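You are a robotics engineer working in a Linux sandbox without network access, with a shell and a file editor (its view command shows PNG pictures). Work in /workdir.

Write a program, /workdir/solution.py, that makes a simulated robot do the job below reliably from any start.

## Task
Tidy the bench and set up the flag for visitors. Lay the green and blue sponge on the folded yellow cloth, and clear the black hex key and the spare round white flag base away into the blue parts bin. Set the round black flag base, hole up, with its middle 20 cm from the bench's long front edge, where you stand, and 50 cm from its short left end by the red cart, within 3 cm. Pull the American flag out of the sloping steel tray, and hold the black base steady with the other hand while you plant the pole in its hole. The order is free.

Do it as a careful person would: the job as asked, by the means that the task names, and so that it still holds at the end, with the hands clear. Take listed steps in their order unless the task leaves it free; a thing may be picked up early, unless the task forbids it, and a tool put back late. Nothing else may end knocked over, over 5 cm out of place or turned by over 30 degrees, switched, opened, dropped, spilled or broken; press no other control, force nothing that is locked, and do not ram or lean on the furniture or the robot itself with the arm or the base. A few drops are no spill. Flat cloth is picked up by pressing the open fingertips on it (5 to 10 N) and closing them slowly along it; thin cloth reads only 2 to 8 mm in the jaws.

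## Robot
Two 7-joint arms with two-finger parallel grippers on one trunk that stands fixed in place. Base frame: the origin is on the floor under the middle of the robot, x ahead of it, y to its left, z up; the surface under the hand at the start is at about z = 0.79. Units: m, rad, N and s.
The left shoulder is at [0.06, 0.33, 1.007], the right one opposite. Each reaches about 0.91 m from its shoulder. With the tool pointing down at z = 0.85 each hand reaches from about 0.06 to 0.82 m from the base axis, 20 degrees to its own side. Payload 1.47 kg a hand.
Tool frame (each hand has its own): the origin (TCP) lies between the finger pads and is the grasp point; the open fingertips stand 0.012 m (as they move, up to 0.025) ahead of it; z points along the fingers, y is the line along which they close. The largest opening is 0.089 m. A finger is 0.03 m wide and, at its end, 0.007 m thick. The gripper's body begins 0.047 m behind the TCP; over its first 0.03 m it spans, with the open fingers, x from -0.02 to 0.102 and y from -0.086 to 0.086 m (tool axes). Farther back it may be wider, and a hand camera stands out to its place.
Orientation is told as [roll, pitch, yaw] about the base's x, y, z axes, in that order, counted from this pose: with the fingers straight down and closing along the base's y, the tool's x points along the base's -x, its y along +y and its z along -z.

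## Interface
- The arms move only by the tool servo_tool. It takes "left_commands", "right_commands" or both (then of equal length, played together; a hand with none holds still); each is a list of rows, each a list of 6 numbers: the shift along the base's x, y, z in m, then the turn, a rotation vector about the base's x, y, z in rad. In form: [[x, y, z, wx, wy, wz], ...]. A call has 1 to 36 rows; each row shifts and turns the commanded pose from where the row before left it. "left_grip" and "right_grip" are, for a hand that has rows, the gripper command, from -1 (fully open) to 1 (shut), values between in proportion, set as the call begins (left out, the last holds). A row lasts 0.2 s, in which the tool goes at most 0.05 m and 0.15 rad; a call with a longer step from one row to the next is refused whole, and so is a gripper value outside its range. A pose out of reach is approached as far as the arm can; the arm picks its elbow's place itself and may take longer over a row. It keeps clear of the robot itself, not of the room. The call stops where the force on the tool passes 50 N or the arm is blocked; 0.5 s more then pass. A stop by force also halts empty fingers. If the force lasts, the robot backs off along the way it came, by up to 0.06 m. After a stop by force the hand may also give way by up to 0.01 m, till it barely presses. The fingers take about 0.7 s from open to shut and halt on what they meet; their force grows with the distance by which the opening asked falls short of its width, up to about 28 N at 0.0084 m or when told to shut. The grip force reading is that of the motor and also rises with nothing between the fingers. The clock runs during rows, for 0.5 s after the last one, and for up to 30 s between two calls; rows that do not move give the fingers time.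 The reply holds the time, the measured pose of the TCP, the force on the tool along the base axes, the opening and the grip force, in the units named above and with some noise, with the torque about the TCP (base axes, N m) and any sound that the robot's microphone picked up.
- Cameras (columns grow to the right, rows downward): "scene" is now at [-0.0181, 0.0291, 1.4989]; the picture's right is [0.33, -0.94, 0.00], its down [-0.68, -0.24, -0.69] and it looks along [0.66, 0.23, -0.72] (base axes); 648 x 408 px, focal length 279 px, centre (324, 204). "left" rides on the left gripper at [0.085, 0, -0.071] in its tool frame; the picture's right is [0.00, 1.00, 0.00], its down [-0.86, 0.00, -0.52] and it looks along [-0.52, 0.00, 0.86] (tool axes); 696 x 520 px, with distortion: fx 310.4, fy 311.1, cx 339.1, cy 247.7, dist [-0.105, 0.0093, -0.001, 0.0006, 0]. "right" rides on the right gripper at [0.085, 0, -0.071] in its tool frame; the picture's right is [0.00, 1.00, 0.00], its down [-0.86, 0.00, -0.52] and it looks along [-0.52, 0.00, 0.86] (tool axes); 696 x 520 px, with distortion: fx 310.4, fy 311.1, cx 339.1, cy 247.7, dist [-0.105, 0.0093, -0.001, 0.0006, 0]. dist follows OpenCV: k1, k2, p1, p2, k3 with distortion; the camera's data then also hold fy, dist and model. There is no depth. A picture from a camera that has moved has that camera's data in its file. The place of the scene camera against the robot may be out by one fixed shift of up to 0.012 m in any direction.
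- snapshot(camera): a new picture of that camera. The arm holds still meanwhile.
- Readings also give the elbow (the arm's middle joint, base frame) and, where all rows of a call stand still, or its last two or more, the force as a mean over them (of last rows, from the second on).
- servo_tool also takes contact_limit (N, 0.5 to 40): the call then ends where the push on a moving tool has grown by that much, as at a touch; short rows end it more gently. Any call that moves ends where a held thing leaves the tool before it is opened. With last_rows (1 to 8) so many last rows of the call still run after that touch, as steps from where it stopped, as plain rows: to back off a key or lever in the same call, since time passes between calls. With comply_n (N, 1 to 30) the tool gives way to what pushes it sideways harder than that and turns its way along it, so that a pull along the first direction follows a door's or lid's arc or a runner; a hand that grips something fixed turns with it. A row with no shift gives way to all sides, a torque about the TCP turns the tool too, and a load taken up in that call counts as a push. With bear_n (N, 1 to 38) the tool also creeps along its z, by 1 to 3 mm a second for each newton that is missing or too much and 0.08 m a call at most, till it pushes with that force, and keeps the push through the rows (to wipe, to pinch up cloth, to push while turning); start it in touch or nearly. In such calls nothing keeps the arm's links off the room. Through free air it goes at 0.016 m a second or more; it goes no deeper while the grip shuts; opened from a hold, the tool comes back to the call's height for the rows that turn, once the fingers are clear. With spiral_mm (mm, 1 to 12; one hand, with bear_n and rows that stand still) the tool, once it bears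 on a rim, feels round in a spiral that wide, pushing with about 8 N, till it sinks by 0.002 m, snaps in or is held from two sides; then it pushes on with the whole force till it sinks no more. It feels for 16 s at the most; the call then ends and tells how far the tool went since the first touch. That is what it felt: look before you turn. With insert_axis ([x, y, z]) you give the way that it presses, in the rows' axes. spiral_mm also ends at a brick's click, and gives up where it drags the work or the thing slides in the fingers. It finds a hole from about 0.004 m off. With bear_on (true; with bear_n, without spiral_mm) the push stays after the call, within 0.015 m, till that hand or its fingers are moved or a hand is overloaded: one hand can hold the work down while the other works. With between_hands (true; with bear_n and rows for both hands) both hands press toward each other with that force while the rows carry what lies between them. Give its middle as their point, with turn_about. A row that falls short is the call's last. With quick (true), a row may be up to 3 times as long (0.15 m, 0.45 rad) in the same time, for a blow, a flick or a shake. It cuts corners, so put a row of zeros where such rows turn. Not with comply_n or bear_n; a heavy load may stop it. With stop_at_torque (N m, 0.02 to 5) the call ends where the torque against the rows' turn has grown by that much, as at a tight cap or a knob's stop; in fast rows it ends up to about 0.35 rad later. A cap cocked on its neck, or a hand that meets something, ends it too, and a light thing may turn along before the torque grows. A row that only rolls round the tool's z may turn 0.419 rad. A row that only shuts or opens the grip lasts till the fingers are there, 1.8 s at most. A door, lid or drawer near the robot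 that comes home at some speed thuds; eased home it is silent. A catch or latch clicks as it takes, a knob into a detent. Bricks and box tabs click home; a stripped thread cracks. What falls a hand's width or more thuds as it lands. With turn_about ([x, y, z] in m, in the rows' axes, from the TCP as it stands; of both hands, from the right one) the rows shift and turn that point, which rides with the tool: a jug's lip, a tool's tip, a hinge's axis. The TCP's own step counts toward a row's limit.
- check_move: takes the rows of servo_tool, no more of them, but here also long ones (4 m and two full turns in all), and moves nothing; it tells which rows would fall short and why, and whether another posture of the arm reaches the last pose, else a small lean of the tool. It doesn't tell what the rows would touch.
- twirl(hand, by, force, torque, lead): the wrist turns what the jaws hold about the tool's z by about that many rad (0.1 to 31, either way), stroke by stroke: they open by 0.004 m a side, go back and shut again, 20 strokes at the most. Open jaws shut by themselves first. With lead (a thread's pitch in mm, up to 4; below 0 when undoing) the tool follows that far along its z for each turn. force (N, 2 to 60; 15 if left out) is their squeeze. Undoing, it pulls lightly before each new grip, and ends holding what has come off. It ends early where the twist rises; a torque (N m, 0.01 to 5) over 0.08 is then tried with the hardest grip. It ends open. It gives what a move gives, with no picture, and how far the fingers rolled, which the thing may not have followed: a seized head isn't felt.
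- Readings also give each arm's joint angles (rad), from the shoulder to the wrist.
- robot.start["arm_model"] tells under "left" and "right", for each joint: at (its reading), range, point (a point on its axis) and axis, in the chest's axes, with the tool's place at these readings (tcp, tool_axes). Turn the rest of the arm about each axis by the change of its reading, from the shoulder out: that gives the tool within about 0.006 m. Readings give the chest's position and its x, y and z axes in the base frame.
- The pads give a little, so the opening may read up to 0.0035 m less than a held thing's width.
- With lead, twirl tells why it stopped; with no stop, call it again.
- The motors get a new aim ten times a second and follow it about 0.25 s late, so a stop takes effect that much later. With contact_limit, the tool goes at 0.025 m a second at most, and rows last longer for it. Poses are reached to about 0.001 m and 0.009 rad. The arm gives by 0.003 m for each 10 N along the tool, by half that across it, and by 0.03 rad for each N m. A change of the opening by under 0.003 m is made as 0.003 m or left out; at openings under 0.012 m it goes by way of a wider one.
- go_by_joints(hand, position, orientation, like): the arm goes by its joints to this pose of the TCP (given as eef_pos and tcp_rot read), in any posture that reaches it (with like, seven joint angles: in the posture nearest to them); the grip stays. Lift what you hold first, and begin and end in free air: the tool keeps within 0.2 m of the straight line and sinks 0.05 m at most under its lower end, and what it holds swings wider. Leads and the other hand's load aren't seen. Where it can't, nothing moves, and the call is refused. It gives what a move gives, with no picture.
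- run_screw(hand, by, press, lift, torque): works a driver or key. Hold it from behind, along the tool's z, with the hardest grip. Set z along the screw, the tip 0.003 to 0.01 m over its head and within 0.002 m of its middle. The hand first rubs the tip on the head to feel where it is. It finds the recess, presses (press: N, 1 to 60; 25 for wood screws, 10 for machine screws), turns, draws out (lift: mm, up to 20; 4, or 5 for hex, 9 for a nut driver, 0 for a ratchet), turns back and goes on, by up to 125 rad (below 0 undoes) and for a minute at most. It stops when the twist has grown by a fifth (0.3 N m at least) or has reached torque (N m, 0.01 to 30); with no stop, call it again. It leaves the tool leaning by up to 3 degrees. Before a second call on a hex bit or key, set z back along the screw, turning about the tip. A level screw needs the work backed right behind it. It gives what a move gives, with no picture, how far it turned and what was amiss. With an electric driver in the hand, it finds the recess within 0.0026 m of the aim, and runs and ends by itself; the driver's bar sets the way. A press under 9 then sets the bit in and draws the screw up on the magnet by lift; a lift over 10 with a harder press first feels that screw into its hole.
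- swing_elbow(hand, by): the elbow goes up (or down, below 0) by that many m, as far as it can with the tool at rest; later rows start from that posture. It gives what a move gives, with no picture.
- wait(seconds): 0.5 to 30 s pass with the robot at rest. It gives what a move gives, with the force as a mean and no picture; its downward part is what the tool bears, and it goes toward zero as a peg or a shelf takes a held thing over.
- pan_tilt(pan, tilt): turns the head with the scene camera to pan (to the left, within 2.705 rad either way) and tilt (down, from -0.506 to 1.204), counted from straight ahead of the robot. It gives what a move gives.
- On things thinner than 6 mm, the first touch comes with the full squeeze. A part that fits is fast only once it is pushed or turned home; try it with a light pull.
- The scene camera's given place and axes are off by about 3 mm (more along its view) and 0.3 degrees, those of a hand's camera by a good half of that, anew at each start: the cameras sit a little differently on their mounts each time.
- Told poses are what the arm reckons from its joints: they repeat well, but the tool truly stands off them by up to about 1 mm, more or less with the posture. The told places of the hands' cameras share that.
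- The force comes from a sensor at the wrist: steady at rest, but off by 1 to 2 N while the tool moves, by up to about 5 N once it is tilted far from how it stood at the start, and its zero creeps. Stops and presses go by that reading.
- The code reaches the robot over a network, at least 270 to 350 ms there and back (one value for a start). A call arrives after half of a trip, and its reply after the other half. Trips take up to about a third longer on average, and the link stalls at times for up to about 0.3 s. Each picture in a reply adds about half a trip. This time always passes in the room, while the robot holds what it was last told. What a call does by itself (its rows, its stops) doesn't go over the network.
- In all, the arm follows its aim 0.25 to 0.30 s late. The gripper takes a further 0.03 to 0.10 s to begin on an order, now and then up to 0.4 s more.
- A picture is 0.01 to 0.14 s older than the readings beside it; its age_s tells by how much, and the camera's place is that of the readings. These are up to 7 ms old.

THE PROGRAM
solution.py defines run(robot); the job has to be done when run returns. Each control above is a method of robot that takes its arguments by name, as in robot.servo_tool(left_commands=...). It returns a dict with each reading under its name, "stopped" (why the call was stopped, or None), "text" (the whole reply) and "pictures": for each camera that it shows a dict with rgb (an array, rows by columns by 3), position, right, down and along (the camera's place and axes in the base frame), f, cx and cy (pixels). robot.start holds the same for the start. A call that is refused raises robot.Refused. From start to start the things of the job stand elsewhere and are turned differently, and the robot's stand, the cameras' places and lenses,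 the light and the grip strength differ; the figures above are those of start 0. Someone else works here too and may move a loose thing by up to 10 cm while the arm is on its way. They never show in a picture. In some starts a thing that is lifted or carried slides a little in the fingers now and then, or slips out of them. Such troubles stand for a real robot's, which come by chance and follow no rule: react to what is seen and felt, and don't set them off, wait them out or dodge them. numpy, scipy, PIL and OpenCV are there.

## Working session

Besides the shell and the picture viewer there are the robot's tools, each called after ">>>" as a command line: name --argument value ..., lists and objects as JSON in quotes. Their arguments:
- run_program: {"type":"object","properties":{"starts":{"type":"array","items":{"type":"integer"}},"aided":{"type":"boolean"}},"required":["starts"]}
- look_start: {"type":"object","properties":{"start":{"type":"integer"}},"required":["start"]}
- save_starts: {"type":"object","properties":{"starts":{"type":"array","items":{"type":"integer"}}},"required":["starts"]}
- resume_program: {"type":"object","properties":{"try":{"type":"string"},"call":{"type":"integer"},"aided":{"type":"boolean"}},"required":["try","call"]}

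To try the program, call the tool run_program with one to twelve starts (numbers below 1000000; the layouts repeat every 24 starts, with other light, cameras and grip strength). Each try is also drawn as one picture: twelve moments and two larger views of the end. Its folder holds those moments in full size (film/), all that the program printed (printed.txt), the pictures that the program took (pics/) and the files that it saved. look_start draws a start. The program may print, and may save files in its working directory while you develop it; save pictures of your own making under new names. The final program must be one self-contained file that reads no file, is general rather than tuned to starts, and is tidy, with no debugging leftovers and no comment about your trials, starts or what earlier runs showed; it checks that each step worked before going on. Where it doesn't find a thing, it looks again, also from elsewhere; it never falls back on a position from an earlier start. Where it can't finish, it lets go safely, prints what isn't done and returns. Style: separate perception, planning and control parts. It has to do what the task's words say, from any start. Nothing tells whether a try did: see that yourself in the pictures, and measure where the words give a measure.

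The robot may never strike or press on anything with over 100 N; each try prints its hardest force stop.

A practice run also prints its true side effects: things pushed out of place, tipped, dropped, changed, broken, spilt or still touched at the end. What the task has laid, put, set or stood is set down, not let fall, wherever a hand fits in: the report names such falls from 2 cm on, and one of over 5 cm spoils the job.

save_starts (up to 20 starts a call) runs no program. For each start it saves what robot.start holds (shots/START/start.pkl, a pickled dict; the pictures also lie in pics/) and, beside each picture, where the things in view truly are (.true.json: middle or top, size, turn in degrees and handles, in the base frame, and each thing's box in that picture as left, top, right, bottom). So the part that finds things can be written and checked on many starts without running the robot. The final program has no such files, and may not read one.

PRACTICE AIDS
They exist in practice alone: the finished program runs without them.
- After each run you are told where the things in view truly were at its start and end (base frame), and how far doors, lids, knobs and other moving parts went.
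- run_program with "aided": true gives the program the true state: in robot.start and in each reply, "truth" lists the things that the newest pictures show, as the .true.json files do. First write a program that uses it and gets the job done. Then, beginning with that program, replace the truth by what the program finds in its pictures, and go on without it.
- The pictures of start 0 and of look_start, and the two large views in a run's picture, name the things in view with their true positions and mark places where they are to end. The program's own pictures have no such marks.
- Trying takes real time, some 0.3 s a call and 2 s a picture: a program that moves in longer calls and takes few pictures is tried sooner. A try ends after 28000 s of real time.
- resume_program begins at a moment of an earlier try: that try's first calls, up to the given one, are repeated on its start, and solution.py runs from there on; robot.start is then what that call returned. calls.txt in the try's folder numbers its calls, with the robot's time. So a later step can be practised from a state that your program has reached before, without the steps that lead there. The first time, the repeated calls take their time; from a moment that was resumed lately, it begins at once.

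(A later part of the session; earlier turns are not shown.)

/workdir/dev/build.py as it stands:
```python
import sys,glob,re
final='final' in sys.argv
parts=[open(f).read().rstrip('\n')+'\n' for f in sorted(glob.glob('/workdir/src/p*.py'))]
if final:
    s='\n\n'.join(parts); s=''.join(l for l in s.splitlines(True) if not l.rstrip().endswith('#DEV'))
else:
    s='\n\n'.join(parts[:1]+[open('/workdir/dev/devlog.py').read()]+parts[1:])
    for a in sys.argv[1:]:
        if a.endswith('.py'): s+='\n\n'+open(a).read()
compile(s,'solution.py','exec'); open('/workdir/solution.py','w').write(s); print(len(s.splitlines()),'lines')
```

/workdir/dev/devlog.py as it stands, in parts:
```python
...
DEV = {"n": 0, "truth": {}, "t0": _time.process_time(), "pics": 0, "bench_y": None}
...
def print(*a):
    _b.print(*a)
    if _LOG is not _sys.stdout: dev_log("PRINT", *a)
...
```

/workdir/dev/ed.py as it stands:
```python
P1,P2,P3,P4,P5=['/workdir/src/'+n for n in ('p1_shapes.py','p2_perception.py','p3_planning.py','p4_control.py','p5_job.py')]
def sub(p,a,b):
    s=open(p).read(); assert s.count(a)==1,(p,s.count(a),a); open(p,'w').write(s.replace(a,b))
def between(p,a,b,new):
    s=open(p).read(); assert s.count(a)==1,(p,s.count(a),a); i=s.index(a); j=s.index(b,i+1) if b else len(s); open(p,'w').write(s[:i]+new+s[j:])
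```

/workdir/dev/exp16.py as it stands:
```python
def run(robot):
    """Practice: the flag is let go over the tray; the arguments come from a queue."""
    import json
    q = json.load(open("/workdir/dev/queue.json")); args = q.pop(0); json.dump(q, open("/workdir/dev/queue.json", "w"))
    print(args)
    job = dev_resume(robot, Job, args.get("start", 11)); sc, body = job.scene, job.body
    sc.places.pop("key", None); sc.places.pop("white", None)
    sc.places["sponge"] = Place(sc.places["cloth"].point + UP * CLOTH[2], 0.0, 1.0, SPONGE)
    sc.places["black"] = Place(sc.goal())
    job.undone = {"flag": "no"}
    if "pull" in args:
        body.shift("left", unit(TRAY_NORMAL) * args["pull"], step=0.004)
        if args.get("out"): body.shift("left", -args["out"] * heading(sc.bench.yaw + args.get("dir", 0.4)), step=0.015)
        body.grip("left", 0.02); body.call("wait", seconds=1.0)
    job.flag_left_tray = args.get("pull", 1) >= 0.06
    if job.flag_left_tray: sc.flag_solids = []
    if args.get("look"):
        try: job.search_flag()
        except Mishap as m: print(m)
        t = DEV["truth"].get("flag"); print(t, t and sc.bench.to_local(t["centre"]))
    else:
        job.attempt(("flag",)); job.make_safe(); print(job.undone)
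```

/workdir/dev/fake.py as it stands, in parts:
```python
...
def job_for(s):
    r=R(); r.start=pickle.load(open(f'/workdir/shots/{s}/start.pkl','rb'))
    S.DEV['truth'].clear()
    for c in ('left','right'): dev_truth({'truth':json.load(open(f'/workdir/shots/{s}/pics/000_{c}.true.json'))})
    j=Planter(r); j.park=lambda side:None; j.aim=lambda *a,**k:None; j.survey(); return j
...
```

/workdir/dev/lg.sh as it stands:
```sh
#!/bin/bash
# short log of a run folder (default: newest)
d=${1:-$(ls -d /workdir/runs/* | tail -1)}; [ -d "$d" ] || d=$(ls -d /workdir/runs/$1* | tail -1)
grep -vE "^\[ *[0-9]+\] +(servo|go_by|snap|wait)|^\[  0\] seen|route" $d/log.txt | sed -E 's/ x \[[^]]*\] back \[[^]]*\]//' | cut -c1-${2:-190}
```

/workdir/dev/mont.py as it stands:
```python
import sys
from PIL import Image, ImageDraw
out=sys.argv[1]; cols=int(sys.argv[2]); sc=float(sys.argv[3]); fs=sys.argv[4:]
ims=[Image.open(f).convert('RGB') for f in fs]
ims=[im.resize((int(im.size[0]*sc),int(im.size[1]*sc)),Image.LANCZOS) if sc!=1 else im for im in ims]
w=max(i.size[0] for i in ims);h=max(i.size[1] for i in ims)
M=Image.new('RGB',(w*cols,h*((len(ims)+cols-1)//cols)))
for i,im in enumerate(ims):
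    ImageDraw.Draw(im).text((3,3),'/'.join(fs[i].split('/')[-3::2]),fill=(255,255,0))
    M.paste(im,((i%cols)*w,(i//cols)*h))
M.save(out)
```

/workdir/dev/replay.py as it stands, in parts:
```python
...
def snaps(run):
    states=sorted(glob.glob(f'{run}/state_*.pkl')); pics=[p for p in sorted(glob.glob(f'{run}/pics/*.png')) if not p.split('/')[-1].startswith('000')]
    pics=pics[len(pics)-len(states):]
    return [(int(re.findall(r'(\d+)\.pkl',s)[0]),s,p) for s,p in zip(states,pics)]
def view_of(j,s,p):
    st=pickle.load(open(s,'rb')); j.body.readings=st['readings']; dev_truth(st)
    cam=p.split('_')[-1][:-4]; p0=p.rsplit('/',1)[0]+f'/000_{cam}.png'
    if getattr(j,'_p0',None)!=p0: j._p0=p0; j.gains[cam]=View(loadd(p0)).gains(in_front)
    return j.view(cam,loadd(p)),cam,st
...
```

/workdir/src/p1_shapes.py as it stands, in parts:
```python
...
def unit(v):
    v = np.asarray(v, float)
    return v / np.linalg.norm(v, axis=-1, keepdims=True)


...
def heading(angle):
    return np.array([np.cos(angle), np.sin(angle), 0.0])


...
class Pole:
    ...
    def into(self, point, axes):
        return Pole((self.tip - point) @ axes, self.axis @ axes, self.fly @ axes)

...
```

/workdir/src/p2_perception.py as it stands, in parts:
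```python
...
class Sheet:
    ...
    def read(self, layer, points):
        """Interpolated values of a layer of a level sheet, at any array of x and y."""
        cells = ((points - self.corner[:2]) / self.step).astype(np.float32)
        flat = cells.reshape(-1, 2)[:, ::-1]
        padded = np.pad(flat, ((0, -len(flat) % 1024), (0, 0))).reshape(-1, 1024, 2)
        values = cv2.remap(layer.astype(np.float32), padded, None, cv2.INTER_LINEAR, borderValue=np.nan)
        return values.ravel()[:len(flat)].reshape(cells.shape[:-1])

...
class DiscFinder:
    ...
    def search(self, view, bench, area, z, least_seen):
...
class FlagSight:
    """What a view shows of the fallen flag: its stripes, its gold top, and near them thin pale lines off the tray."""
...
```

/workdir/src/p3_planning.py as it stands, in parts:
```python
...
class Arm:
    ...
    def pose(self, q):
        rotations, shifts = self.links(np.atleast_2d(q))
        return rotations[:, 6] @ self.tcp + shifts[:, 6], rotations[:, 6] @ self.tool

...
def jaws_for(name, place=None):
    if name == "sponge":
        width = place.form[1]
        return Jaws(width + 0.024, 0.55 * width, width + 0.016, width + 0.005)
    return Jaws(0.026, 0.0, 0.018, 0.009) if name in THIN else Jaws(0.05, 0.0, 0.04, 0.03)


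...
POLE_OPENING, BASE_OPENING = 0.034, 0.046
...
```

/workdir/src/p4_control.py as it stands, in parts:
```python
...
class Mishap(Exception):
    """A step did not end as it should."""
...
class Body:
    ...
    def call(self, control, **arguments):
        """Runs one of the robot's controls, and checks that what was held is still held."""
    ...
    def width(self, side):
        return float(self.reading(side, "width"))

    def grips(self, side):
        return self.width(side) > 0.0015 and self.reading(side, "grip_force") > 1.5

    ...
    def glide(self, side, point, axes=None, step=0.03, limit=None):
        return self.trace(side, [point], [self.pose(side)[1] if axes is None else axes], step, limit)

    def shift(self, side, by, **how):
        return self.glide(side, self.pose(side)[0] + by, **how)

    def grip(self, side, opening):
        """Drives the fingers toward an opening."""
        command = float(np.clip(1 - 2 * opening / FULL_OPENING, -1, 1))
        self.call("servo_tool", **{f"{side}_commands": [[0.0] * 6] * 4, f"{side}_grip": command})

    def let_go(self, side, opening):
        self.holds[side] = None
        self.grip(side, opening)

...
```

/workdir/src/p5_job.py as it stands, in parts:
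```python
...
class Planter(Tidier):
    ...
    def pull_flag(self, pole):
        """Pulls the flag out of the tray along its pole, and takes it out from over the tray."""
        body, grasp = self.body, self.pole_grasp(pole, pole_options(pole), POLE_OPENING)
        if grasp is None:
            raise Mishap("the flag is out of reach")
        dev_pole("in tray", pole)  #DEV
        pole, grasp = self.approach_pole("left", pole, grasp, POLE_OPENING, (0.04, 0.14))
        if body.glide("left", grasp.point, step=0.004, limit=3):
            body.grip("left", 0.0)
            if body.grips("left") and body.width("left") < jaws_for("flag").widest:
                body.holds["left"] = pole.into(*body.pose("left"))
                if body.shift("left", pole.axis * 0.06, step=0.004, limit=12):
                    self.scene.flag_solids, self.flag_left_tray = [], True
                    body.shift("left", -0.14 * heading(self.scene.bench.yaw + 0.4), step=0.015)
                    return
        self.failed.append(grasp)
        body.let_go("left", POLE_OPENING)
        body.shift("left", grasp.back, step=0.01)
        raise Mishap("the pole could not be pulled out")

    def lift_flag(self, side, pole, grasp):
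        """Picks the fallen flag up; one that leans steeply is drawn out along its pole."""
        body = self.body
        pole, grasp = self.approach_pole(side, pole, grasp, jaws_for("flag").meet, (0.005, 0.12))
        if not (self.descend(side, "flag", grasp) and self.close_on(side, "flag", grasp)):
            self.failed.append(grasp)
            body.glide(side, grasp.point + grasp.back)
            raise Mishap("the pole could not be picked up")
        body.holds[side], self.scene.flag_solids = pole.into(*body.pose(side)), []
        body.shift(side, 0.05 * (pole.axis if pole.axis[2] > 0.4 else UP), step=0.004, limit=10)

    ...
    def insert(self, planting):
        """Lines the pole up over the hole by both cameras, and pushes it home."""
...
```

```bash
cd /workdir; cut -c1-330 runs/051_start107/log.txt | tail -9; cat dev/queue.json
```

```text
[  0] seen black [0.5602 0.0837 0.79  ] yaw 0 q 1.00 None 
[  0] seen key [0.6462 0.0257 0.79  ] yaw 299 q 0.96 1 
[  1]    wait r {'seconds': 0.5} p [ 0.3305 -0.5702  1.1572] w 0.018 gf 0.2 F [ 0.   0.  -0.5] t 280.8 cpu 5  
[  2]    servo l  p [0.7191 0.2278 1.0681] w 0.0047 gf 25.9 F [ 0.7 -0.8 -1.2] t 282.6 cpu 5  
[  3]    servo l {'left_grip': 0.55} p [0.7191 0.2277 1.0682] w 0.0202 gf 0.0 F [ 0.6 -0.2 -1.1] t 284.5 cpu 5  
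[  4]    wait r {'seconds': 1.0} p [ 0.3305 -0.5702  1.1572] w 0.018 gf 0.1 F [ 0.   0.  -0.4] t 286.4 cpu 5  
[  5]    go_by l  p [0.7102 0.2646 1.0892] w 0.0263 gf 4.2 F [ 7.7 -9.9  3.9] t 288.3 cpu 5 STOP stopped (left hand): the force on the tool passed its limit at 50 N (the readings are from after the stop); the commanded pose is now the measured one 
[  5] PRINT the left arm was stopped on its way
[  5] PRINT {'name': 'small american flag', 'centre': [0.71, 0.243, 1.076], 'size': [0.008, 0.008, 0.278], 'yaw': 103.0, 'tilt': 21, 'foot_top_z': [0.945, 1.208]} [ 0.451  -0.2434  0.286 ]
[{"pull": 0.035, "look": 1}, {"pull": 0.06, "look": 1}, {"pull": 0.06, "out": 0.025, "look": 1}, {"pull": 0.06, "out": 0.05, "look": 1}]
```

View /workdir/runs/051_start107/film.png

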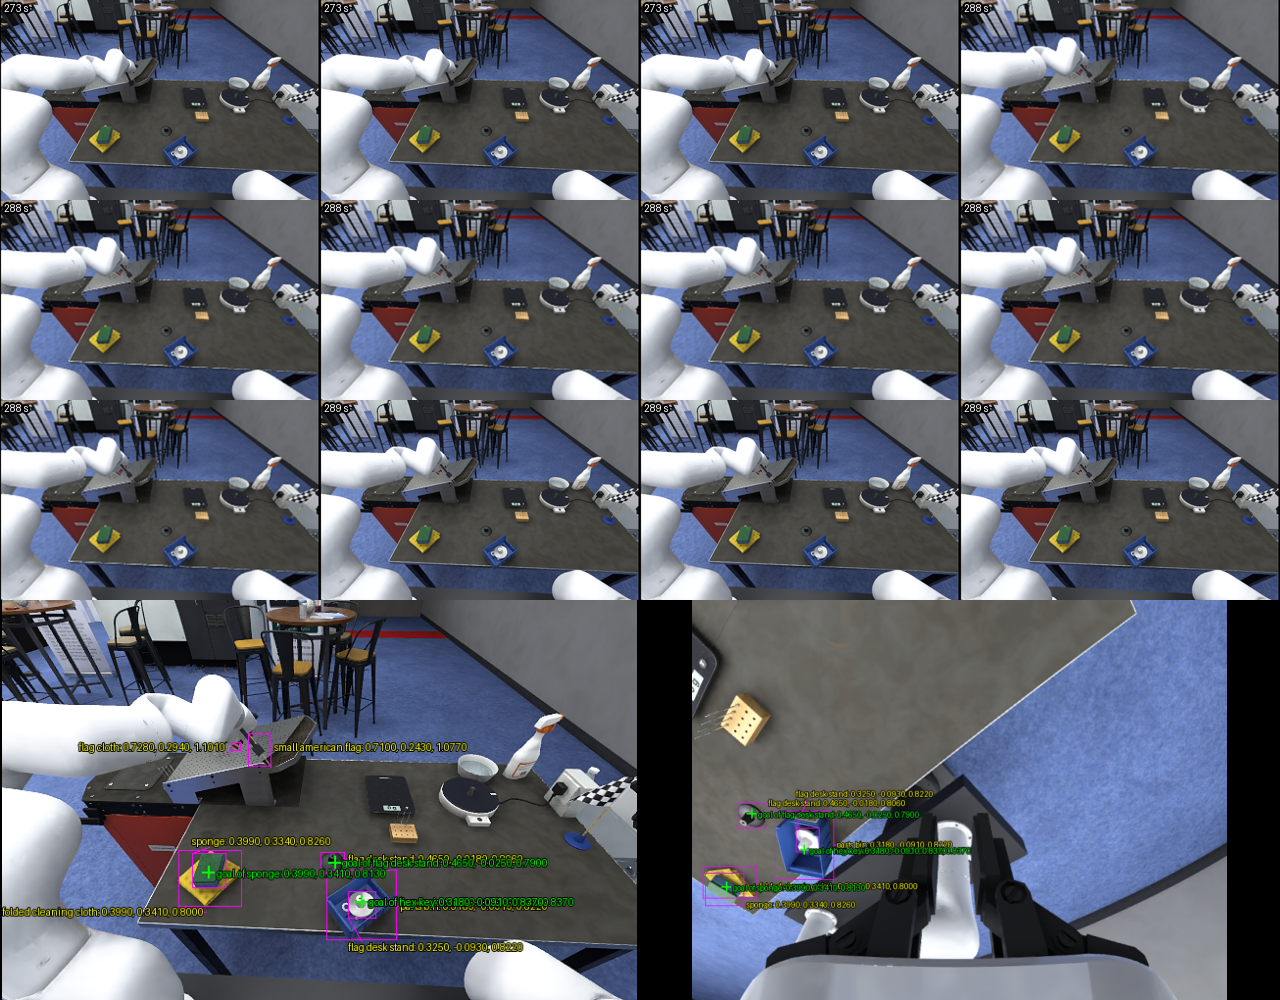

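```bash
cd /workdir; cat > /tmp/e3.py <<'EOF'
import sys; sys.path.insert(0,'/workdir/dev')
from ed import *
between(P5,'        if body.glide("left", grasp.point, step=0.004, limit=3):','    def lift_flag','''        try:
            if body.glide("left", grasp.point, step=0.004, limit=3):
                body.grip("left", 0.0)
            if not body.grips("left") or body.width("left") > jaws_for("flag").widest:
                raise Mishap("the pole could not be gripped")
            body.holds["left"] = pole.into(*body.pose("left"))
            if not body.shift("left", pole.axis * 0.06, step=0.004, limit=12):
                raise Mishap("the pole could not be pulled out")
            self.scene.flag_solids, self.flag_left_tray = [], True
            body.shift("left", -0.14 * heading(self.scene.bench.yaw + 0.4), step=0.015)
        except Mishap:
            self.failed.append(grasp)
            body.let_go("left", POLE_OPENING)
            body.shift("left", grasp.back, step=0.005, limit=6)
            raise

''')
sub('/workdir/dev/exp16.py','''body.grip("left", 0.02); body.call("wait", seconds=1.0)''','''body.grip("left", POLE_OPENING); body.shift("left", -0.07 * unit(body.pose("left")[1][:, 2] * (1, 1, 0.5)), step=0.005, limit=6)''')
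EOF
python3 /tmp/e3.py; python3 dev/build.py dev/exp16.py
```

```text
2724 lines
```

>>> resume_program --try "044_start107" --call 105 --aided true

```text
start 107: the program ran to its end; ended at 336 s after 24 calls; force stops 0; side effects: flag was dropped, not set down; picture: runs/052_start107/film.png
truly, at the start (base frame, m): sponge middle [0.572, -0.157, 0.806]; folded cleaning cloth middle [0.4, 0.344, 0.8], turned 58.0 degrees; flag desk stand middle [0.562, 0.082, 0.806], turned 74.0 degrees; demo bench top [0.64, -0.21, 0.79], turned -90.0 degrees; small american flag middle [0.728, 0.232, 1.081], turned 124.0 degrees; black stand's hole top [0.562, 0.082, 0.797], turned 74.0 degrees; flag desk stand middle [0.607, 0.329, 0.806], turned 50.0 degrees; parts bin middle [0.318, -0.091, 0.822], turned 37.0 degrees; hex key middle [0.662, 0.03, 0.792], turned -61.0 degrees
truly, at the end (base frame, m): sponge middle [0.399, 0.334, 0.826]; folded cleaning cloth middle [0.399, 0.341, 0.8], turned 58.0 degrees; flag desk stand middle [0.465, -0.018, 0.806], turned 39.0 degrees; demo bench top [0.64, -0.21, 0.79], turned -90.0 degrees; small american flag middle [0.775, 0.398, 0.925], turned 142.0 degrees; black stand's hole top [0.465, -0.018, 0.797], turned 39.0 degrees; flag desk stand middle [0.325, -0.093, 0.822], turned -68.0 degrees; parts bin middle [0.318, -0.091, 0.822], turned 37.0 degrees; flag cloth middle [0.78, 0.424, 0.923], its own corners [[0.778, 0.411, 0.926], [0.733, 0.355, 0.938], [0.826, 0.377, 0.957], [0.818, 0.501, 0.902]], 71% lying open; locating pin middle [0.793, 0.304, 0.968], turned -90.0 degrees; locating pin middle [0.727, 0.543, 0.905], turned -90.0 degrees; locating pin middle [0.827, 0.368, 0.951],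 turned -90.0 degrees; locating pin middle [0.827, 0.4, 0.943], turned -90.0 degrees; locating pin middle [0.727, 0.559, 0.9], turned -90.0 degrees; locating pin middle [0.827, 0.416, 0.939], turned -90.0 degrees; locating pin middle [0.826, 0.432, 0.934], turned -90.0 degrees
truly, parts that move: kitchen scale tare button slides from 0 (shut) to 2 (open) mm: -0 at the start, -0 to -0 on the way, -0 at the end; turntable plate turns from 0 (shut) to 360 (open) degrees: 0 at the start, 0 to 0 on the way, 0 at the end
{'pull': 0.035, 'look': 1}
the flag was not found
{'name': 'small american flag', 'centre': [0.775, 0.398, 0.925], 'size': [0.008, 0.008, 0.278], 'yaw': 142.0, 'tilt': 103, 'foot_top_z': [0.888, 0.963]} [ 0.5153 -0.0882  0.135 ]
```

>>> resume_program --try "044_start107" --call 105 --aided true

```text
start 107: the program ran to its end; ended at 320 s after 16 calls; force stops 0; side effects: flag was dropped, not set down; picture: runs/053_start107/film.png
truly, at the start (base frame, m): sponge middle [0.572, -0.157, 0.806]; folded cleaning cloth middle [0.4, 0.344, 0.8], turned 58.0 degrees; flag desk stand middle [0.562, 0.082, 0.806], turned 74.0 degrees; demo bench top [0.64, -0.21, 0.79], turned -90.0 degrees; small american flag middle [0.728, 0.232, 1.081], turned 124.0 degrees; black stand's hole top [0.562, 0.082, 0.797], turned 74.0 degrees; flag desk stand middle [0.607, 0.329, 0.806], turned 50.0 degrees; parts bin middle [0.318, -0.091, 0.822], turned 37.0 degrees; hex key middle [0.662, 0.03, 0.792], turned -61.0 degrees
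truly, at the end (base frame, m): sponge middle [0.399, 0.334, 0.826]; folded cleaning cloth middle [0.399, 0.341, 0.8], turned 58.0 degrees; flag desk stand middle [0.465, -0.018, 0.806], turned 39.0 degrees; demo bench top [0.64, -0.21, 0.79], turned -90.0 degrees; small american flag middle [0.752, 0.293, 0.966], turned -42.0 degrees; black stand's hole top [0.465, -0.018, 0.797], turned 39.0 degrees; flag desk stand middle [0.325, -0.093, 0.822], turned -68.0 degrees; parts bin middle [0.318, -0.091, 0.822], turned 37.0 degrees; flag cloth middle [0.783, 0.33, 0.986], its own corners [[0.764, 0.295, 0.969], [0.707, 0.351, 1.024], [0.742, 0.365, 0.929], [0.863, 0.308, 0.956]], 41% lying open; locating pin middle [0.793, 0.305, 0.968], turned -90.0 degrees; locating pin middle [0.826, 0.368, 0.951], turned -90.0 degrees; locating pin middle [0.826, 0.384, 0.947], turned -90.0 degrees; locating pin middle [0.826, 0.4, 0.943], turned -90.0 degrees; locating pin middle [0.826, 0.416, 0.939], turned -90.0 degrees; locating pin middle [0.826, 0.432, 0.934], turned -90.0 degrees; locating pin middle [0.727, 0.543, 0.905], turned -90.0 degrees
truly, parts that move: kitchen scale tare button slides from 0 (shut) to 2 (open) mm: -0 at the start, -0 to -0 on the way, -0 at the end; turntable plate turns from 0 (shut) to 360 (open) degrees: 0 at the start, 0 to 0 on the way, 0 at the end
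{'pull': 0.06, 'look': 1}
the flag was not found
{'name': 'small american flag', 'centre': [0.752, 0.293, 0.966], 'size': [0.008, 0.008, 0.278], 'yaw': -42.0, 'tilt': 97, 'foot_top_z': [0.944, 0.989]} [ 0.4928 -0.1933  0.176 ]
```

>>> resume_program --try "044_start107" --call 105 --aided true

```text
start 107: the program ran to its end; ended at 335 s after 19 calls; force stops 0; side effects: none; picture: runs/054_start107/film.png
truly, at the start (base frame, m): sponge middle [0.572, -0.157, 0.806]; folded cleaning cloth middle [0.4, 0.344, 0.8], turned 58.0 degrees; flag desk stand middle [0.562, 0.082, 0.806], turned 74.0 degrees; demo bench top [0.64, -0.21, 0.79], turned -90.0 degrees; small american flag middle [0.728, 0.232, 1.081], turned 124.0 degrees; black stand's hole top [0.562, 0.082, 0.797], turned 74.0 degrees; flag desk stand middle [0.607, 0.329, 0.806], turned 50.0 degrees; parts bin middle [0.318, -0.091, 0.822], turned 37.0 degrees; hex key middle [0.662, 0.03, 0.792], turned -61.0 degrees
truly, at the end (base frame, m): sponge middle [0.399, 0.334, 0.826]; folded cleaning cloth middle [0.399, 0.341, 0.8], turned 58.0 degrees; flag desk stand middle [0.465, -0.018, 0.806], turned 39.0 degrees; demo bench top [0.64, -0.21, 0.79], turned -90.0 degrees; small american flag middle [0.737, 0.51, 0.906], turned -160.0 degrees; black stand's hole top [0.465, -0.018, 0.797], turned 39.0 degrees; flag desk stand middle [0.325, -0.093, 0.822], turned -68.0 degrees; parts bin middle [0.318, -0.091, 0.822], turned 37.0 degrees; locating pin middle [0.795, 0.305, 0.968], turned -90.0 degrees; locating pin middle [0.826, 0.368, 0.951], turned -90.0 degrees; flag cloth middle [0.742, 0.48, 0.928], its own corners [[0.737, 0.497, 0.909], [0.707, 0.553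, 0.908], [0.799, 0.513, 0.892], [0.774, 0.405, 0.926]], 62% lying open; locating pin middle [0.826, 0.384, 0.947], turned -90.0 degrees; locating pin middle [0.826, 0.4, 0.943], turned -90.0 degrees; locating pin middle [0.826, 0.416, 0.939], turned -90.0 degrees; locating pin middle [0.826, 0.432, 0.934], turned -90.0 degrees; locating pin middle [0.728, 0.543, 0.905], turned -90.0 degrees
truly, parts that move: kitchen scale tare button slides from 0 (shut) to 2 (open) mm: -0 at the start, -0 to -0 on the way, -0 at the end; turntable plate turns from 0 (shut) to 360 (open) degrees: 0 at the start, 0 to 0 on the way, 0 at the end
{'pull': 0.06, 'out': 0.025, 'look': 1}
the flag was not found
{'name': 'small american flag', 'centre': [0.737, 0.51, 0.906], 'size': [0.008, 0.008, 0.278], 'yaw': -160.0, 'tilt': 80, 'foot_top_z': [0.879, 0.934]} [0.4768 0.0237 0.116 ]
```

>>> resume_program --try "044_start107" --call 105 --aided true

```text
start 107: the program ran to its end; ended at 324 s after 15 calls; force stops 0; side effects: none; picture: runs/055_start107/film.png
truly, at the start (base frame, m): sponge middle [0.572, -0.157, 0.806]; folded cleaning cloth middle [0.4, 0.344, 0.8], turned 58.0 degrees; flag desk stand middle [0.562, 0.082, 0.806], turned 74.0 degrees; demo bench top [0.64, -0.21, 0.79], turned -90.0 degrees; small american flag middle [0.728, 0.232, 1.081], turned 124.0 degrees; black stand's hole top [0.562, 0.082, 0.797], turned 74.0 degrees; flag desk stand middle [0.607, 0.329, 0.806], turned 50.0 degrees; parts bin middle [0.318, -0.091, 0.822], turned 37.0 degrees; hex key middle [0.662, 0.03, 0.792], turned -61.0 degrees
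truly, at the end (base frame, m): sponge middle [0.399, 0.334, 0.826]; folded cleaning cloth middle [0.399, 0.341, 0.8], turned 58.0 degrees; flag desk stand middle [0.465, -0.018, 0.806], turned 39.0 degrees; demo bench top [0.64, -0.21, 0.79], turned -90.0 degrees; small american flag middle [0.627, 0.373, 0.793], turned -176.0 degrees; black stand's hole top [0.465, -0.018, 0.797], turned 39.0 degrees; flag desk stand middle [0.325, -0.093, 0.822], turned -68.0 degrees; parts bin middle [0.318, -0.091, 0.822], turned 37.0 degrees; locating pin middle [0.793, 0.304, 0.968], turned -90.0 degrees; locating pin middle [0.826, 0.368, 0.951], turned -90.0 degrees; locating pin middle [0.826, 0.384, 0.947], turned -90.0 degrees; locating pin middle [0.826, 0.4, 0.943], turned -90.0 degrees; locating pin middle [0.727, 0.543, 0.905], turned -90.0 degrees; locating pin middle [0.826, 0.416, 0.939], turned -90.0 degrees; locating pin middle [0.826, 0.432, 0.934], turned -90.0 degrees; locating pin middle [0.727, 0.559, 0.9], turned -90.0 degrees
truly, parts that move: kitchen scale tare button slides from 0 (shut) to 2 (open) mm: -0 at the start, -0 to -0 on the way, -0 at the end
{'pull': 0.06, 'out': 0.05, 'look': 1}
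{'name': 'small american flag', 'centre': [0.627, 0.373, 0.793], 'size': [0.008, 0.008, 0.278], 'yaw': -176.0, 'tilt': 90, 'foot_top_z': [0.787, 0.798]} [ 0.3674 -0.1138  0.003 ]
```

```bash
cd /workdir; for r in 052 053 054; do dev/lg.sh $r 200 | grep -E "stripes|fallen"; ls runs/${r}_start107/pics/*.png | tr '\n' ' '; echo; done; python3 dev/mont.py /tmp/m.png 3 0.7 $(for r in 052 053 054; do ls runs/${r}_start107/pics/*.png | tail -4 | head -3; done)
```

```text
[  7] stripes [0.] right None
[  9] stripes [0.] right None
[ 11] stripes [0.] right None
[ 13] stripes [0.] right None
[ 15] stripes [0.] right None
[ 18] stripes [0.] left [0.7379 0.4426 0.97  ]
[ 18] fallen fit 1 0.0 [1]
[ 18] stripes [-0.9] None None
[ 21] stripes [0.9] left [0.7214 0.3841 0.97  ]
[ 21] fallen fit 2 0.0 [1, 0]
[ 21] stripes [-1.9] None None
[ 21] stripes [1.9] None None
[ 24] stripes [0.0] left [0.7334 0.4051 0.97  ]
[ 24] fallen fit 3 0.0 [1, 0, 2]
[ 24] stripes [3.141592653589793] None None
[ 24] stripes [-1.4] None None
[ 24] stripes [1.4] None None
runs/052_start107/pics/144_right.png runs/052_start107/pics/146_right.png runs/052_start107/pics/148_right.png runs/052_start107/pics/151_right.png runs/052_start107/pics/153_right.png runs/052_start107/pics/156_left.png runs/052_start107/pics/160_left.png runs/052_start107/pics/163_left.png 
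[  7] stripes [0.] right None
[  9] stripes [0.] right [0.6652 0.5174 0.82  ]
[  9] fallen fit 1 0.0 [4]
[ 12] stripes [-0.9] left [0.7177 0.413  0.97  ]
[ 12] fallen fit 2 0.0 [4, 0]
[ 14] stripes [0.9] left [0.7824 0.3468 0.97  ]
[ 14] fallen fit 3 0.0 [4, 0, 0]
[ 14] stripes [-1.9] None None
[ 14] stripes [1.9] None None
[ 16] stripes [0.0] left [0.8003 0.2943 0.97  ]
[ 16] fallen fit 3 0.0 [0, 0, 1]
[ 16] stripes [3.141592653589793] None None
[ 16] stripes [-1.4] None None
[ 16] stripes [1.4] None None
runs/053_start107/pics/144_right.png runs/053_start107/pics/146_right.png runs/053_start107/pics/150_left.png runs/053_start107/pics/152_left.png runs/053_start107/pics/154_left.png 
[  8] stripes [0.] right None
[ 10] stripes [0.] right [0.6653 0.5166 0.82  ]
[ 10] fallen fit 1 0.0 [5]
[ 13] stripes [-0.9] left [0.6565 0.5484 0.97  ]
[ 13] fallen fit 2 0.0 [5, 2]
[ 15] stripes [0.9] left [0.6875 0.449  0.97  ]
[ 15] fallen fit 3 0.08 [5, 2, 5]
[ 15] pole fallen [0.6074 0.3846 0.8253] [ 0.19   -0.3466  0.9186] centre [0.6338 0.3365 0.953 ] truth ([0.737, 0.51, 0.906], 80) [0.465, -0.018, 0.797]
[ 15] stripes [-1.9] None None
[ 15] stripes [1.9] None None
[ 17] stripes [0.0] left [0.6715 0.4714 0.97  ]
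[ 17] fallen fit 3 0.0 [2, 5, 4]
[ 17] stripes [3.141592653589793] None None
[ 17] stripes [-1.4] None None
[ 19] stripes [1.4] left [0.7036 0.4347 0.97  ]
[ 19] fallen fit 3 0.08 [5, 4, 3]
[ 19] pole fallen [0.6157 0.687  0.849 ] [ 0.537  -0.4488  0.7143] centre [0.6904 0.6247 0.9483] truth ([0.737, 0.51, 0.906], 80) [0.465, -0.018, 0.797]
runs/054_start107/pics/145_right.png runs/054_start107/pics/148_right.png runs/054_start107/pics/151_left.png runs/054_start107/pics/153_left.png runs/054_start107/pics/156_left.png runs/054_start107/pics/158_left.png 
```

View /tmp/m.png

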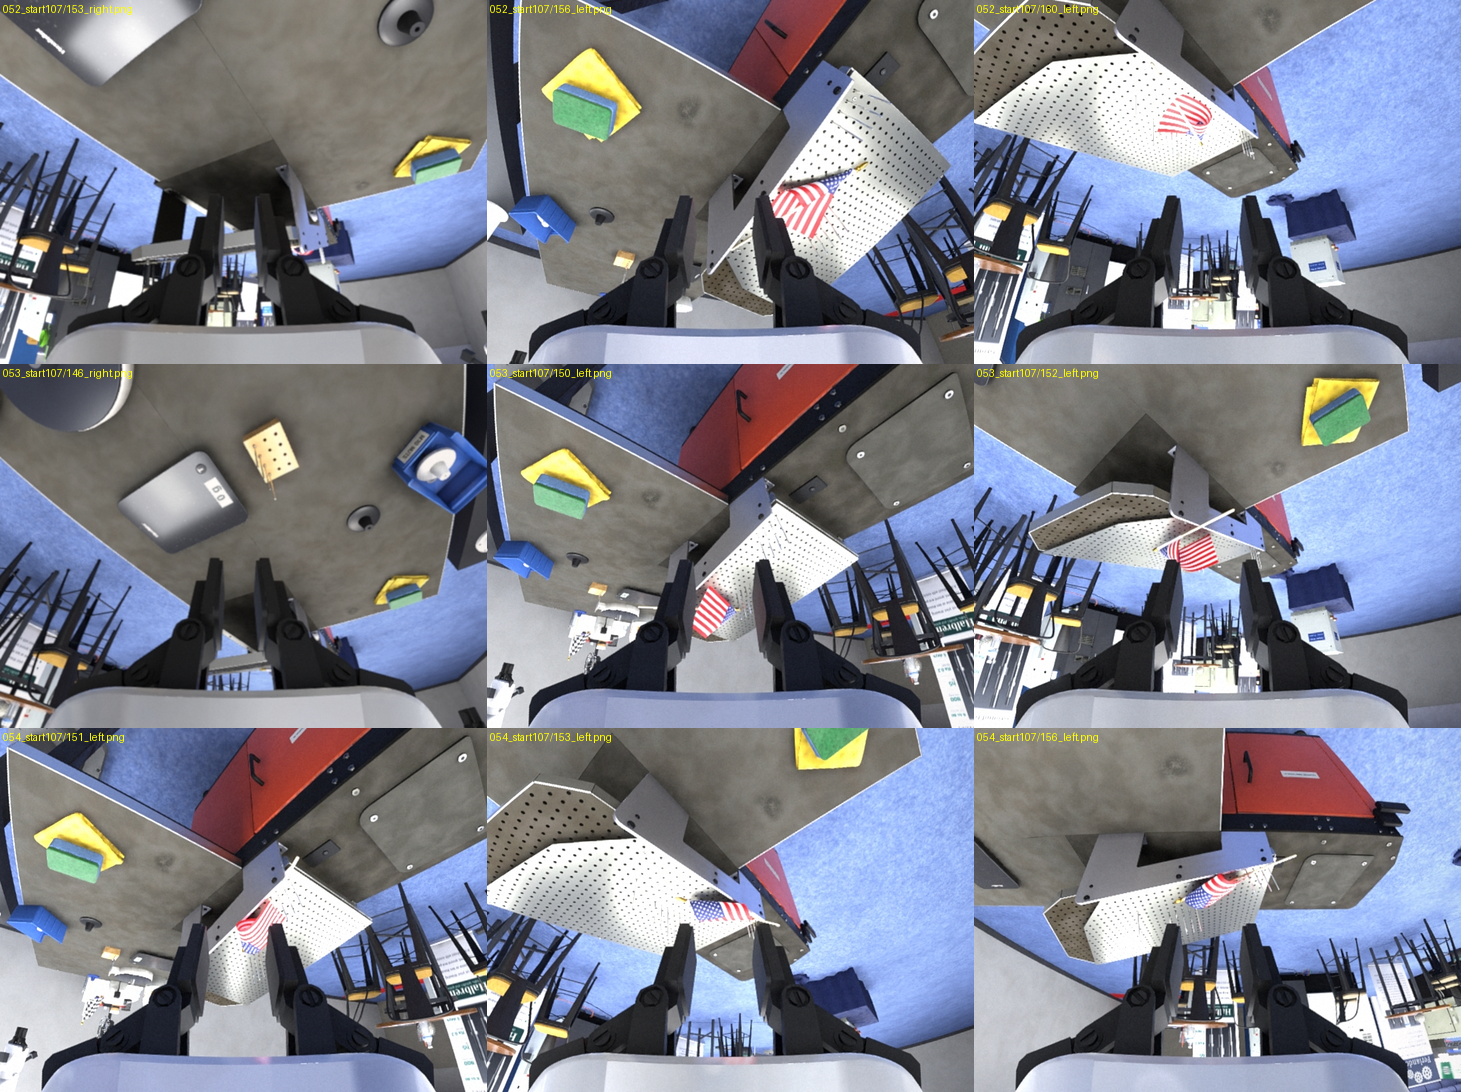

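```bash
cd /workdir; python3 - <<'EOF'
import glob,re,os,numpy as np
n=0
for d in sorted(glob.glob('runs/0*')):
    f=d+'/log.txt' if os.path.exists(d+'/log.txt') else d+'/printed.txt'
    if not os.path.exists(f): continue
    L=open(f).read().split('\n')
    if any('wait' in l and "'seconds': 0.5" in l for l in L[:30]): continue
    n+=any('pole in tray' in l for l in L)
    run={'l':None,'r':None}; what=''
    for l in L:
        m=re.search(r'PLAN (\w+) (left|right)',l)
        if m and 'low' not in l and m[1] not in('steady','plant'): what=m[1]
        m=re.search(r'(servo|go_by) (l|r) (\{.*\})? p \[(.*?)\] w (\S+) gf (\S+) .* t (\S+) cpu',l)
        if not m: continue
        s=m[2]; p=np.array(m[4].split(),float); t=float(m[7])
        if m[3] and '_grip' in m[3] and float(m[6])>3: run[s]=[p,0,t]
        elif run[s]:
            run[s][1]+=np.linalg.norm(p-run[s][0]); run[s][0]=p
            if 'left the tool' in l: print(d[5:],what,'after %.2f m %.0f s'%(run[s][1],t-run[s][2])); run[s]=None
print(n,'tries reached the flag')
EOF
```

```text
005_start1  after 0.02 m 1 s
013_start0 key after 0.01 m 2 s
018_start2 key after 0.01 m 1 s
018_start2 key after 0.01 m 1 s
018_start2 key after 0.01 m 1 s
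018_start4 key after 0.19 m 6 s
018_start4 black after 0.14 m 6 s
019_start0 key after 0.18 m 5 s
019_start10 white after 0.22 m 6 s
019_start9 sponge after 0.48 m 12 s
019_start9 key after 0.01 m 2 s
019_start9 key after 0.24 m 16 s
022_start10 black after 0.07 m 5 s
022_start11 black after 0.05 m 4 s
022_start11 black after 0.06 m 4 s
022_start3 key after 0.01 m 2 s
022_start3 key after 0.01 m 2 s
022_start4 key after 0.11 m 6 s
031_start28 white after 0.12 m 7 s
031_start34 white after 0.04 m 4 s
031_start34 pole after 0.51 m 9 s
032_start27 key after 0.01 m 2 s
032_start27 pole after 0.58 m 18 s
032_start27 pole after 0.06 m 4 s
032_start34 black after 0.05 m 4 s
032_start50 white after 0.06 m 5 s
032_start52 key after 0.04 m 4 s
032_start52 key after 0.09 m 6 s
032_start53 pole after 0.29 m 11 s
038_start74 key after 0.13 m 8 s
038_start75 black after 0.16 m 7 s
038_start75 white after 1.55 m 36 s
038_start75 pole after 0.65 m 23 s
038_start79 black after 0.07 m 5 s
038_start82 black after 0.07 m 5 s
038_start82 white after 0.06 m 5 s
038_start83 key after 0.05 m 4 s
038_start83 pole after 0.50 m 13 s
044_start106 pole after 0.49 m 11 s
044_start106 pole after 0.03 m 2 s
044_start107 pole after 0.18 m 7 s
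66 tries reached the flag
```

```bash
cd /workdir; cat dev/t_fallen.py; cat > dev/t_stripes.py <<'EOF'
# stripes in all search views of all runs: how far is the line of sight from the true flag?
import sys,os; os.environ['DEVOUT']='1'
sys.path.insert(0,'/workdir/dev'); from replay import *
from builtins import print
S.dev_log=lambda *a:None
jobs={}
def cases():
    for d in sorted(glob.glob('/workdir/runs/0*')):
        f=d+'/log.txt' if os.path.exists(d+'/log.txt') else d+'/printed.txt'
        if not os.path.exists(f): continue
        ns={int(m) for m in re.findall(r'^\[ *(\d+)\] stripes \[[^\]]*\] (?:left|right)',open(f).read(),re.M)}
        if not ns: continue
        k=int(d.split('start')[-1])%24
        if k not in jobs: jobs[k]=job_for(k)
        for n,s,p in snaps(d):
            if n in ns: yield d,n,s,p,jobs[k]
if __name__=='__main__':
  tot=[0,0,0]
  for d,n,s,p,j in cases():
    S.DEV['truth'].pop('flag',None)
    v,cam,st=view_of(j,s,p); sg=FlagSight(v,j.scene); t=S.DEV['truth'].get('flag'); c=S.DEV['truth'].get('flag cloth')
    e=None if sg.stripes is None or not t else np.linalg.norm(np.cross(unit(sg.stripes-v.position),np.array(t['centre'])-v.position))
    kind='miss' if sg.stripes is None and t else 'none' if sg.stripes is None else 'FALSE' if e is None or e>0.16 else 'ok'
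    if kind not in('ok','none'): print(p[14:],n,kind,sg.stripes,e,t and t['centre'],flush=True)
    tot[0]+=kind=='ok'; tot[1]+=kind=='miss'; tot[2]+=kind=='FALSE'
  print(tot)
EOF
python3 dev/t_stripes.py
```

```text
import sys,glob,pickle,json,itertools,time; sys.path.insert(0,'/workdir/dev')
from replay import *
import builtins
from numpy.lib.stride_tricks import sliding_window_view
def square(n): return np.ones((n,n),np.uint8)
exec(open('/workdir/dev/fallen.py').read())
groups=pickle.load(open('/tmp/fallen.pkl','rb'))
sel=[int(a) for a in sys.argv[1:]]
for gi,(run,c,t,sn) in enumerate(groups):
    if c[2]>0.95 or (sel and gi not in sel): continue
    j=job_for(int(run.split('start')[-1])%24); use=[]
    for n,s,p in sn:
        v,cam,st=view_of(j,s,p); t0=time.time(); f=FlagSight(v,j.scene.bench)
        if f.stripes is None or np.linalg.norm(v.position-c)<0.22: continue
        use.append((n,f))
        if len(use)<2: continue
        b,pole=fit_fallen_flag([u[1] for u in use]); ok=b>1.9+0.2*len(use)
        builtins.print('RES',gi,run.split('/')[-1],[u[0] for u in use],'OK ' if ok else 'no ','none' if pole is None else f'score {b:.2f} err {((pole.at(.139)-c)*1e3).round(0)} tilt {np.degrees(np.arccos(pole.axis[2])):.0f}/{t["tilt"]}',f'{time.time()-t0:.1f}s',flush=True)
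        if ok or len(use)>=5: use=[]Traceback (most recent call last):
  File "/workdir/dev/t_stripes.py", line 21, in <module>
    v,cam,st=view_of(j,s,p); sg=FlagSight(v,j.scene); t=S.DEV['truth'].get('flag'); c=S.DEV['truth'].get('flag cloth')
             ~~~~~~~^^^^^^^
  File "/workdir/dev/replay.py", line 13, in view_of
    if getattr(j,'_p0',None)!=p0: j._p0=p0; j.gains[cam]=View(loadd(p0)).gains(in_front)
                                                              ~~~~~^^^^
  File "/workdir/dev/cam.py", line 19, in loadd
    d=json.load(open(f.replace('.png','')+'.json')); d['rgb']=np.array(Image.open(f.replace('.png','')+'.png').convert('RGB')); return d
                ~~~~^^^^^^^^^^^^^^^^^^^^^^^^^^^^^^
FileNotFoundError: [Errno 2] No such file or directory: '/workdir/runs/035_start53/pics/000_left.json'
```

```bash
cd /workdir; python3 - <<'EOF'
import sys; sys.path.insert(0,'/workdir/dev')
from ed import *
sub('/workdir/dev/replay.py',"p0=p.rsplit('/',1)[0]+f'/000_{cam}.png'","p0=sorted(glob.glob('/workdir/runs/*_'+p.split('/')[-3].split('_')[1]+f'/pics/000_{cam}.png'))[0]")
EOF
time python3 dev/t_stripes.py
```

```text
035_start53/pics/131_left.png 3 miss None None [0.696, 0.468, 0.793]
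035_start53/pics/136_right.png 7 miss None None [0.696, 0.468, 0.793]
038_start83/pics/153_right.png 124 miss None None [0.504, 0.087, 0.793]
038_start83/pics/155_right.png 126 miss None None [0.504, 0.087, 0.793]
044_start106/pics/131_left.png 103 miss None None [0.723, 0.096, 0.793]
044_start106/pics/136_right.png 107 miss None None [0.723, 0.096, 0.793]
044_start106/pics/138_right.png 109 miss None None [0.723, 0.096, 0.793]
044_start106/pics/140_right.png 111 miss None None [0.723, 0.096, 0.793]
044_start106/pics/144_right.png 114 miss None None [0.723, 0.096, 0.793]
044_start106/pics/151_left.png 120 miss None None [0.723, 0.096, 0.793]
044_start106/pics/179_left.png 145 miss None None [0.725, 0.093, 0.793]
044_start106/pics/183_right.png 149 miss None None [0.725, 0.093, 0.793]
044_start106/pics/186_right.png 151 miss None None [0.725, 0.093, 0.793]
044_start106/pics/188_right.png 153 miss None None [0.725, 0.093, 0.793]
044_start106/pics/191_right.png 156 miss None None [0.725, 0.093, 0.793]
044_start106/pics/198_left.png 162 miss None None [0.725, 0.093, 0.793]
044_start107/pics/213_left.png 172 miss None None [0.68, 0.379, 0.794]
044_start107/pics/216_right.png 175 miss None None [0.68, 0.379, 0.794]
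044_start107/pics/249_left.png 205 miss None None [0.681, 0.377, 0.793]
044_start107/pics/253_right.png 208 miss None None [0.681, 0.377, 0.793]
044_start107/pics/285_left.png 238 miss None None [0.681, 0.377, 0.793]
044_start107/pics/288_right.png 241 miss None None [0.681, 0.377, 0.793]
052_start107/pics/144_right.png 7 miss None None [0.775, 0.398, 0.925]
052_start107/pics/146_right.png 9 miss None None [0.775, 0.398, 0.925]
052_start107/pics/148_right.png 11 miss None None [0.775, 0.398, 0.925]
052_start107/pics/151_right.png 13 miss None None [0.775, 0.398, 0.925]
052_start107/pics/153_right.png 15 miss None None [0.775, 0.398, 0.925]
053_start107/pics/144_right.png 7 miss None None [0.752, 0.293, 0.966]
054_start107/pics/145_right.png 8 miss None None [0.737, 0.51, 0.906]
[202, 29, 0]
real	2m35.382s
user	2m34.367s
sys	0m4.490s
```

```bash
cd /workdir; dev/lg.sh 044_start106 160 | sed -n '/pole in tray/,$p' | head -36; R=runs/044_start106/pics; python3 dev/mont.py /tmp/m.png 3 0.7 $R/131_left.png $R/136_right.png $R/138_right.png $R/140_right.png $R/144_right.png $R/151_left.png runs/044_start107/pics/213_left.png runs/044_start107/pics/216_right.png runs/038_start83/pics/153_right.png
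```

```text
[ 92] pole in tray [0.8752 0.1478 0.9471] [0.0173 0.2435 0.9697] centre [0.8776 0.1817 1.0819] truth ([0.878, 0.182, 1.081], 15) [0.614, -0.072, 0.797]
[ 92] PLAN pole left  cost 0.86 [0.8692 0.1719 1.0518] z [ 0.71  0.02 -0.71] q [ 0.14  0.52  0.14  1.34 -0.49  0.57 -2.23]
[ 95] pole line rival 0.0 0.0335 0.34 seen 0.1 off -0.0001 slope 0.016
[ 99] PLAN steady right  cost 0.26 [ 0.6152 -0.0768  0.837 ] z [-0.37  0.63 -0.68] q [0.02 0.86 0.08 1.06 0.66 1.62 1.03]
[ 99] PLAN plant left  cost 3.49 [ 0.6061 -0.0749  0.9035] z [ 0.74 -0.   -0.67] q [ 0.37  0.22  0.53  1.97 -1.2   0.77 -1.46]
[100] PRINT With the flag: the left hand lost what it held.
[103] stripes [0.] left None
[107] stripes [0.] right None
[109] stripes [0.] right None
[111] stripes [0.] right None
[114] stripes [0.] right None
[118] stripes [0.] left [0.6643 0.1632 0.82  ]
[118] fallen fit 1 0.0 [8]
[120] stripes [-0.9] left None
[123] stripes [0.9] left [0.6378 0.1511 0.82  ]
[123] fallen fit 2 0.69 [8, 14]
[123] pole fallen [0.7539 0.2281 0.78  ] [-0.423  -0.4863  0.7646] centre [0.6951 0.1605 0.8862] truth ([0.723, 0.096, 0.793], 90) [0.614, -0.072, 0.797]
[123] stripes [-1.9] None None
[123] stripes [1.9] None None
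[126] stripes [0.0] left [0.6289 0.152  0.82  ]
[126] fallen fit 3 1.54 [8, 14, 15]
[126] pole fallen [0.7526 0.1663 0.7826] [-0.8054  0.0039  0.5927] centre [0.6406 0.1669 0.865 ] truth ([0.723, 0.096, 0.793], 90) [0.614, -0.072, 0.797]
[126] stripes [3.141592653589793] None None
[128] stripes [-1.4] left [0.6519 0.1726 0.82  ]
[128] fallen fit 3 1.72 [14, 15, 15]
[128] pole fallen [0.7723 0.1524 0.7895] [-0.8783  0.477   0.0311] centre [0.6503 0.2187 0.7938] truth ([0.723, 0.096, 0.793], 90) [0.614, -0.072, 0.797]
[131] stripes [1.4] right [0.7032 0.1182 0.82  ]
[131] fallen fit 3 3.45 [15, 15, 13]
[131] pole fallen [ 0.6987 -0.042   0.7959] [0.1655 0.9862 0.0033] centre [0.7217 0.0951 0.7964] truth ([0.723, 0.096, 0.793], 90) [0.614, -0.072, 0.797]
[131] PLAN pole left  cost 1.36 [0.7165 0.0644 0.8196] z [-0.11 -0.66 -0.75] q [-0.25  1.1   0.95  0.95 -0.09  1.24 -1.44]
[135] pole line rival 0.0 0.0483 0.42 seen 0.115 off -0.0026 slope 0.006
[141] PRINT With the flag: the left hand lost what it held.
[145] stripes [0.] left None
[149] stripes [0.] right None
[151] stripes [0.] right None
[153] stripes [0.] right None
```

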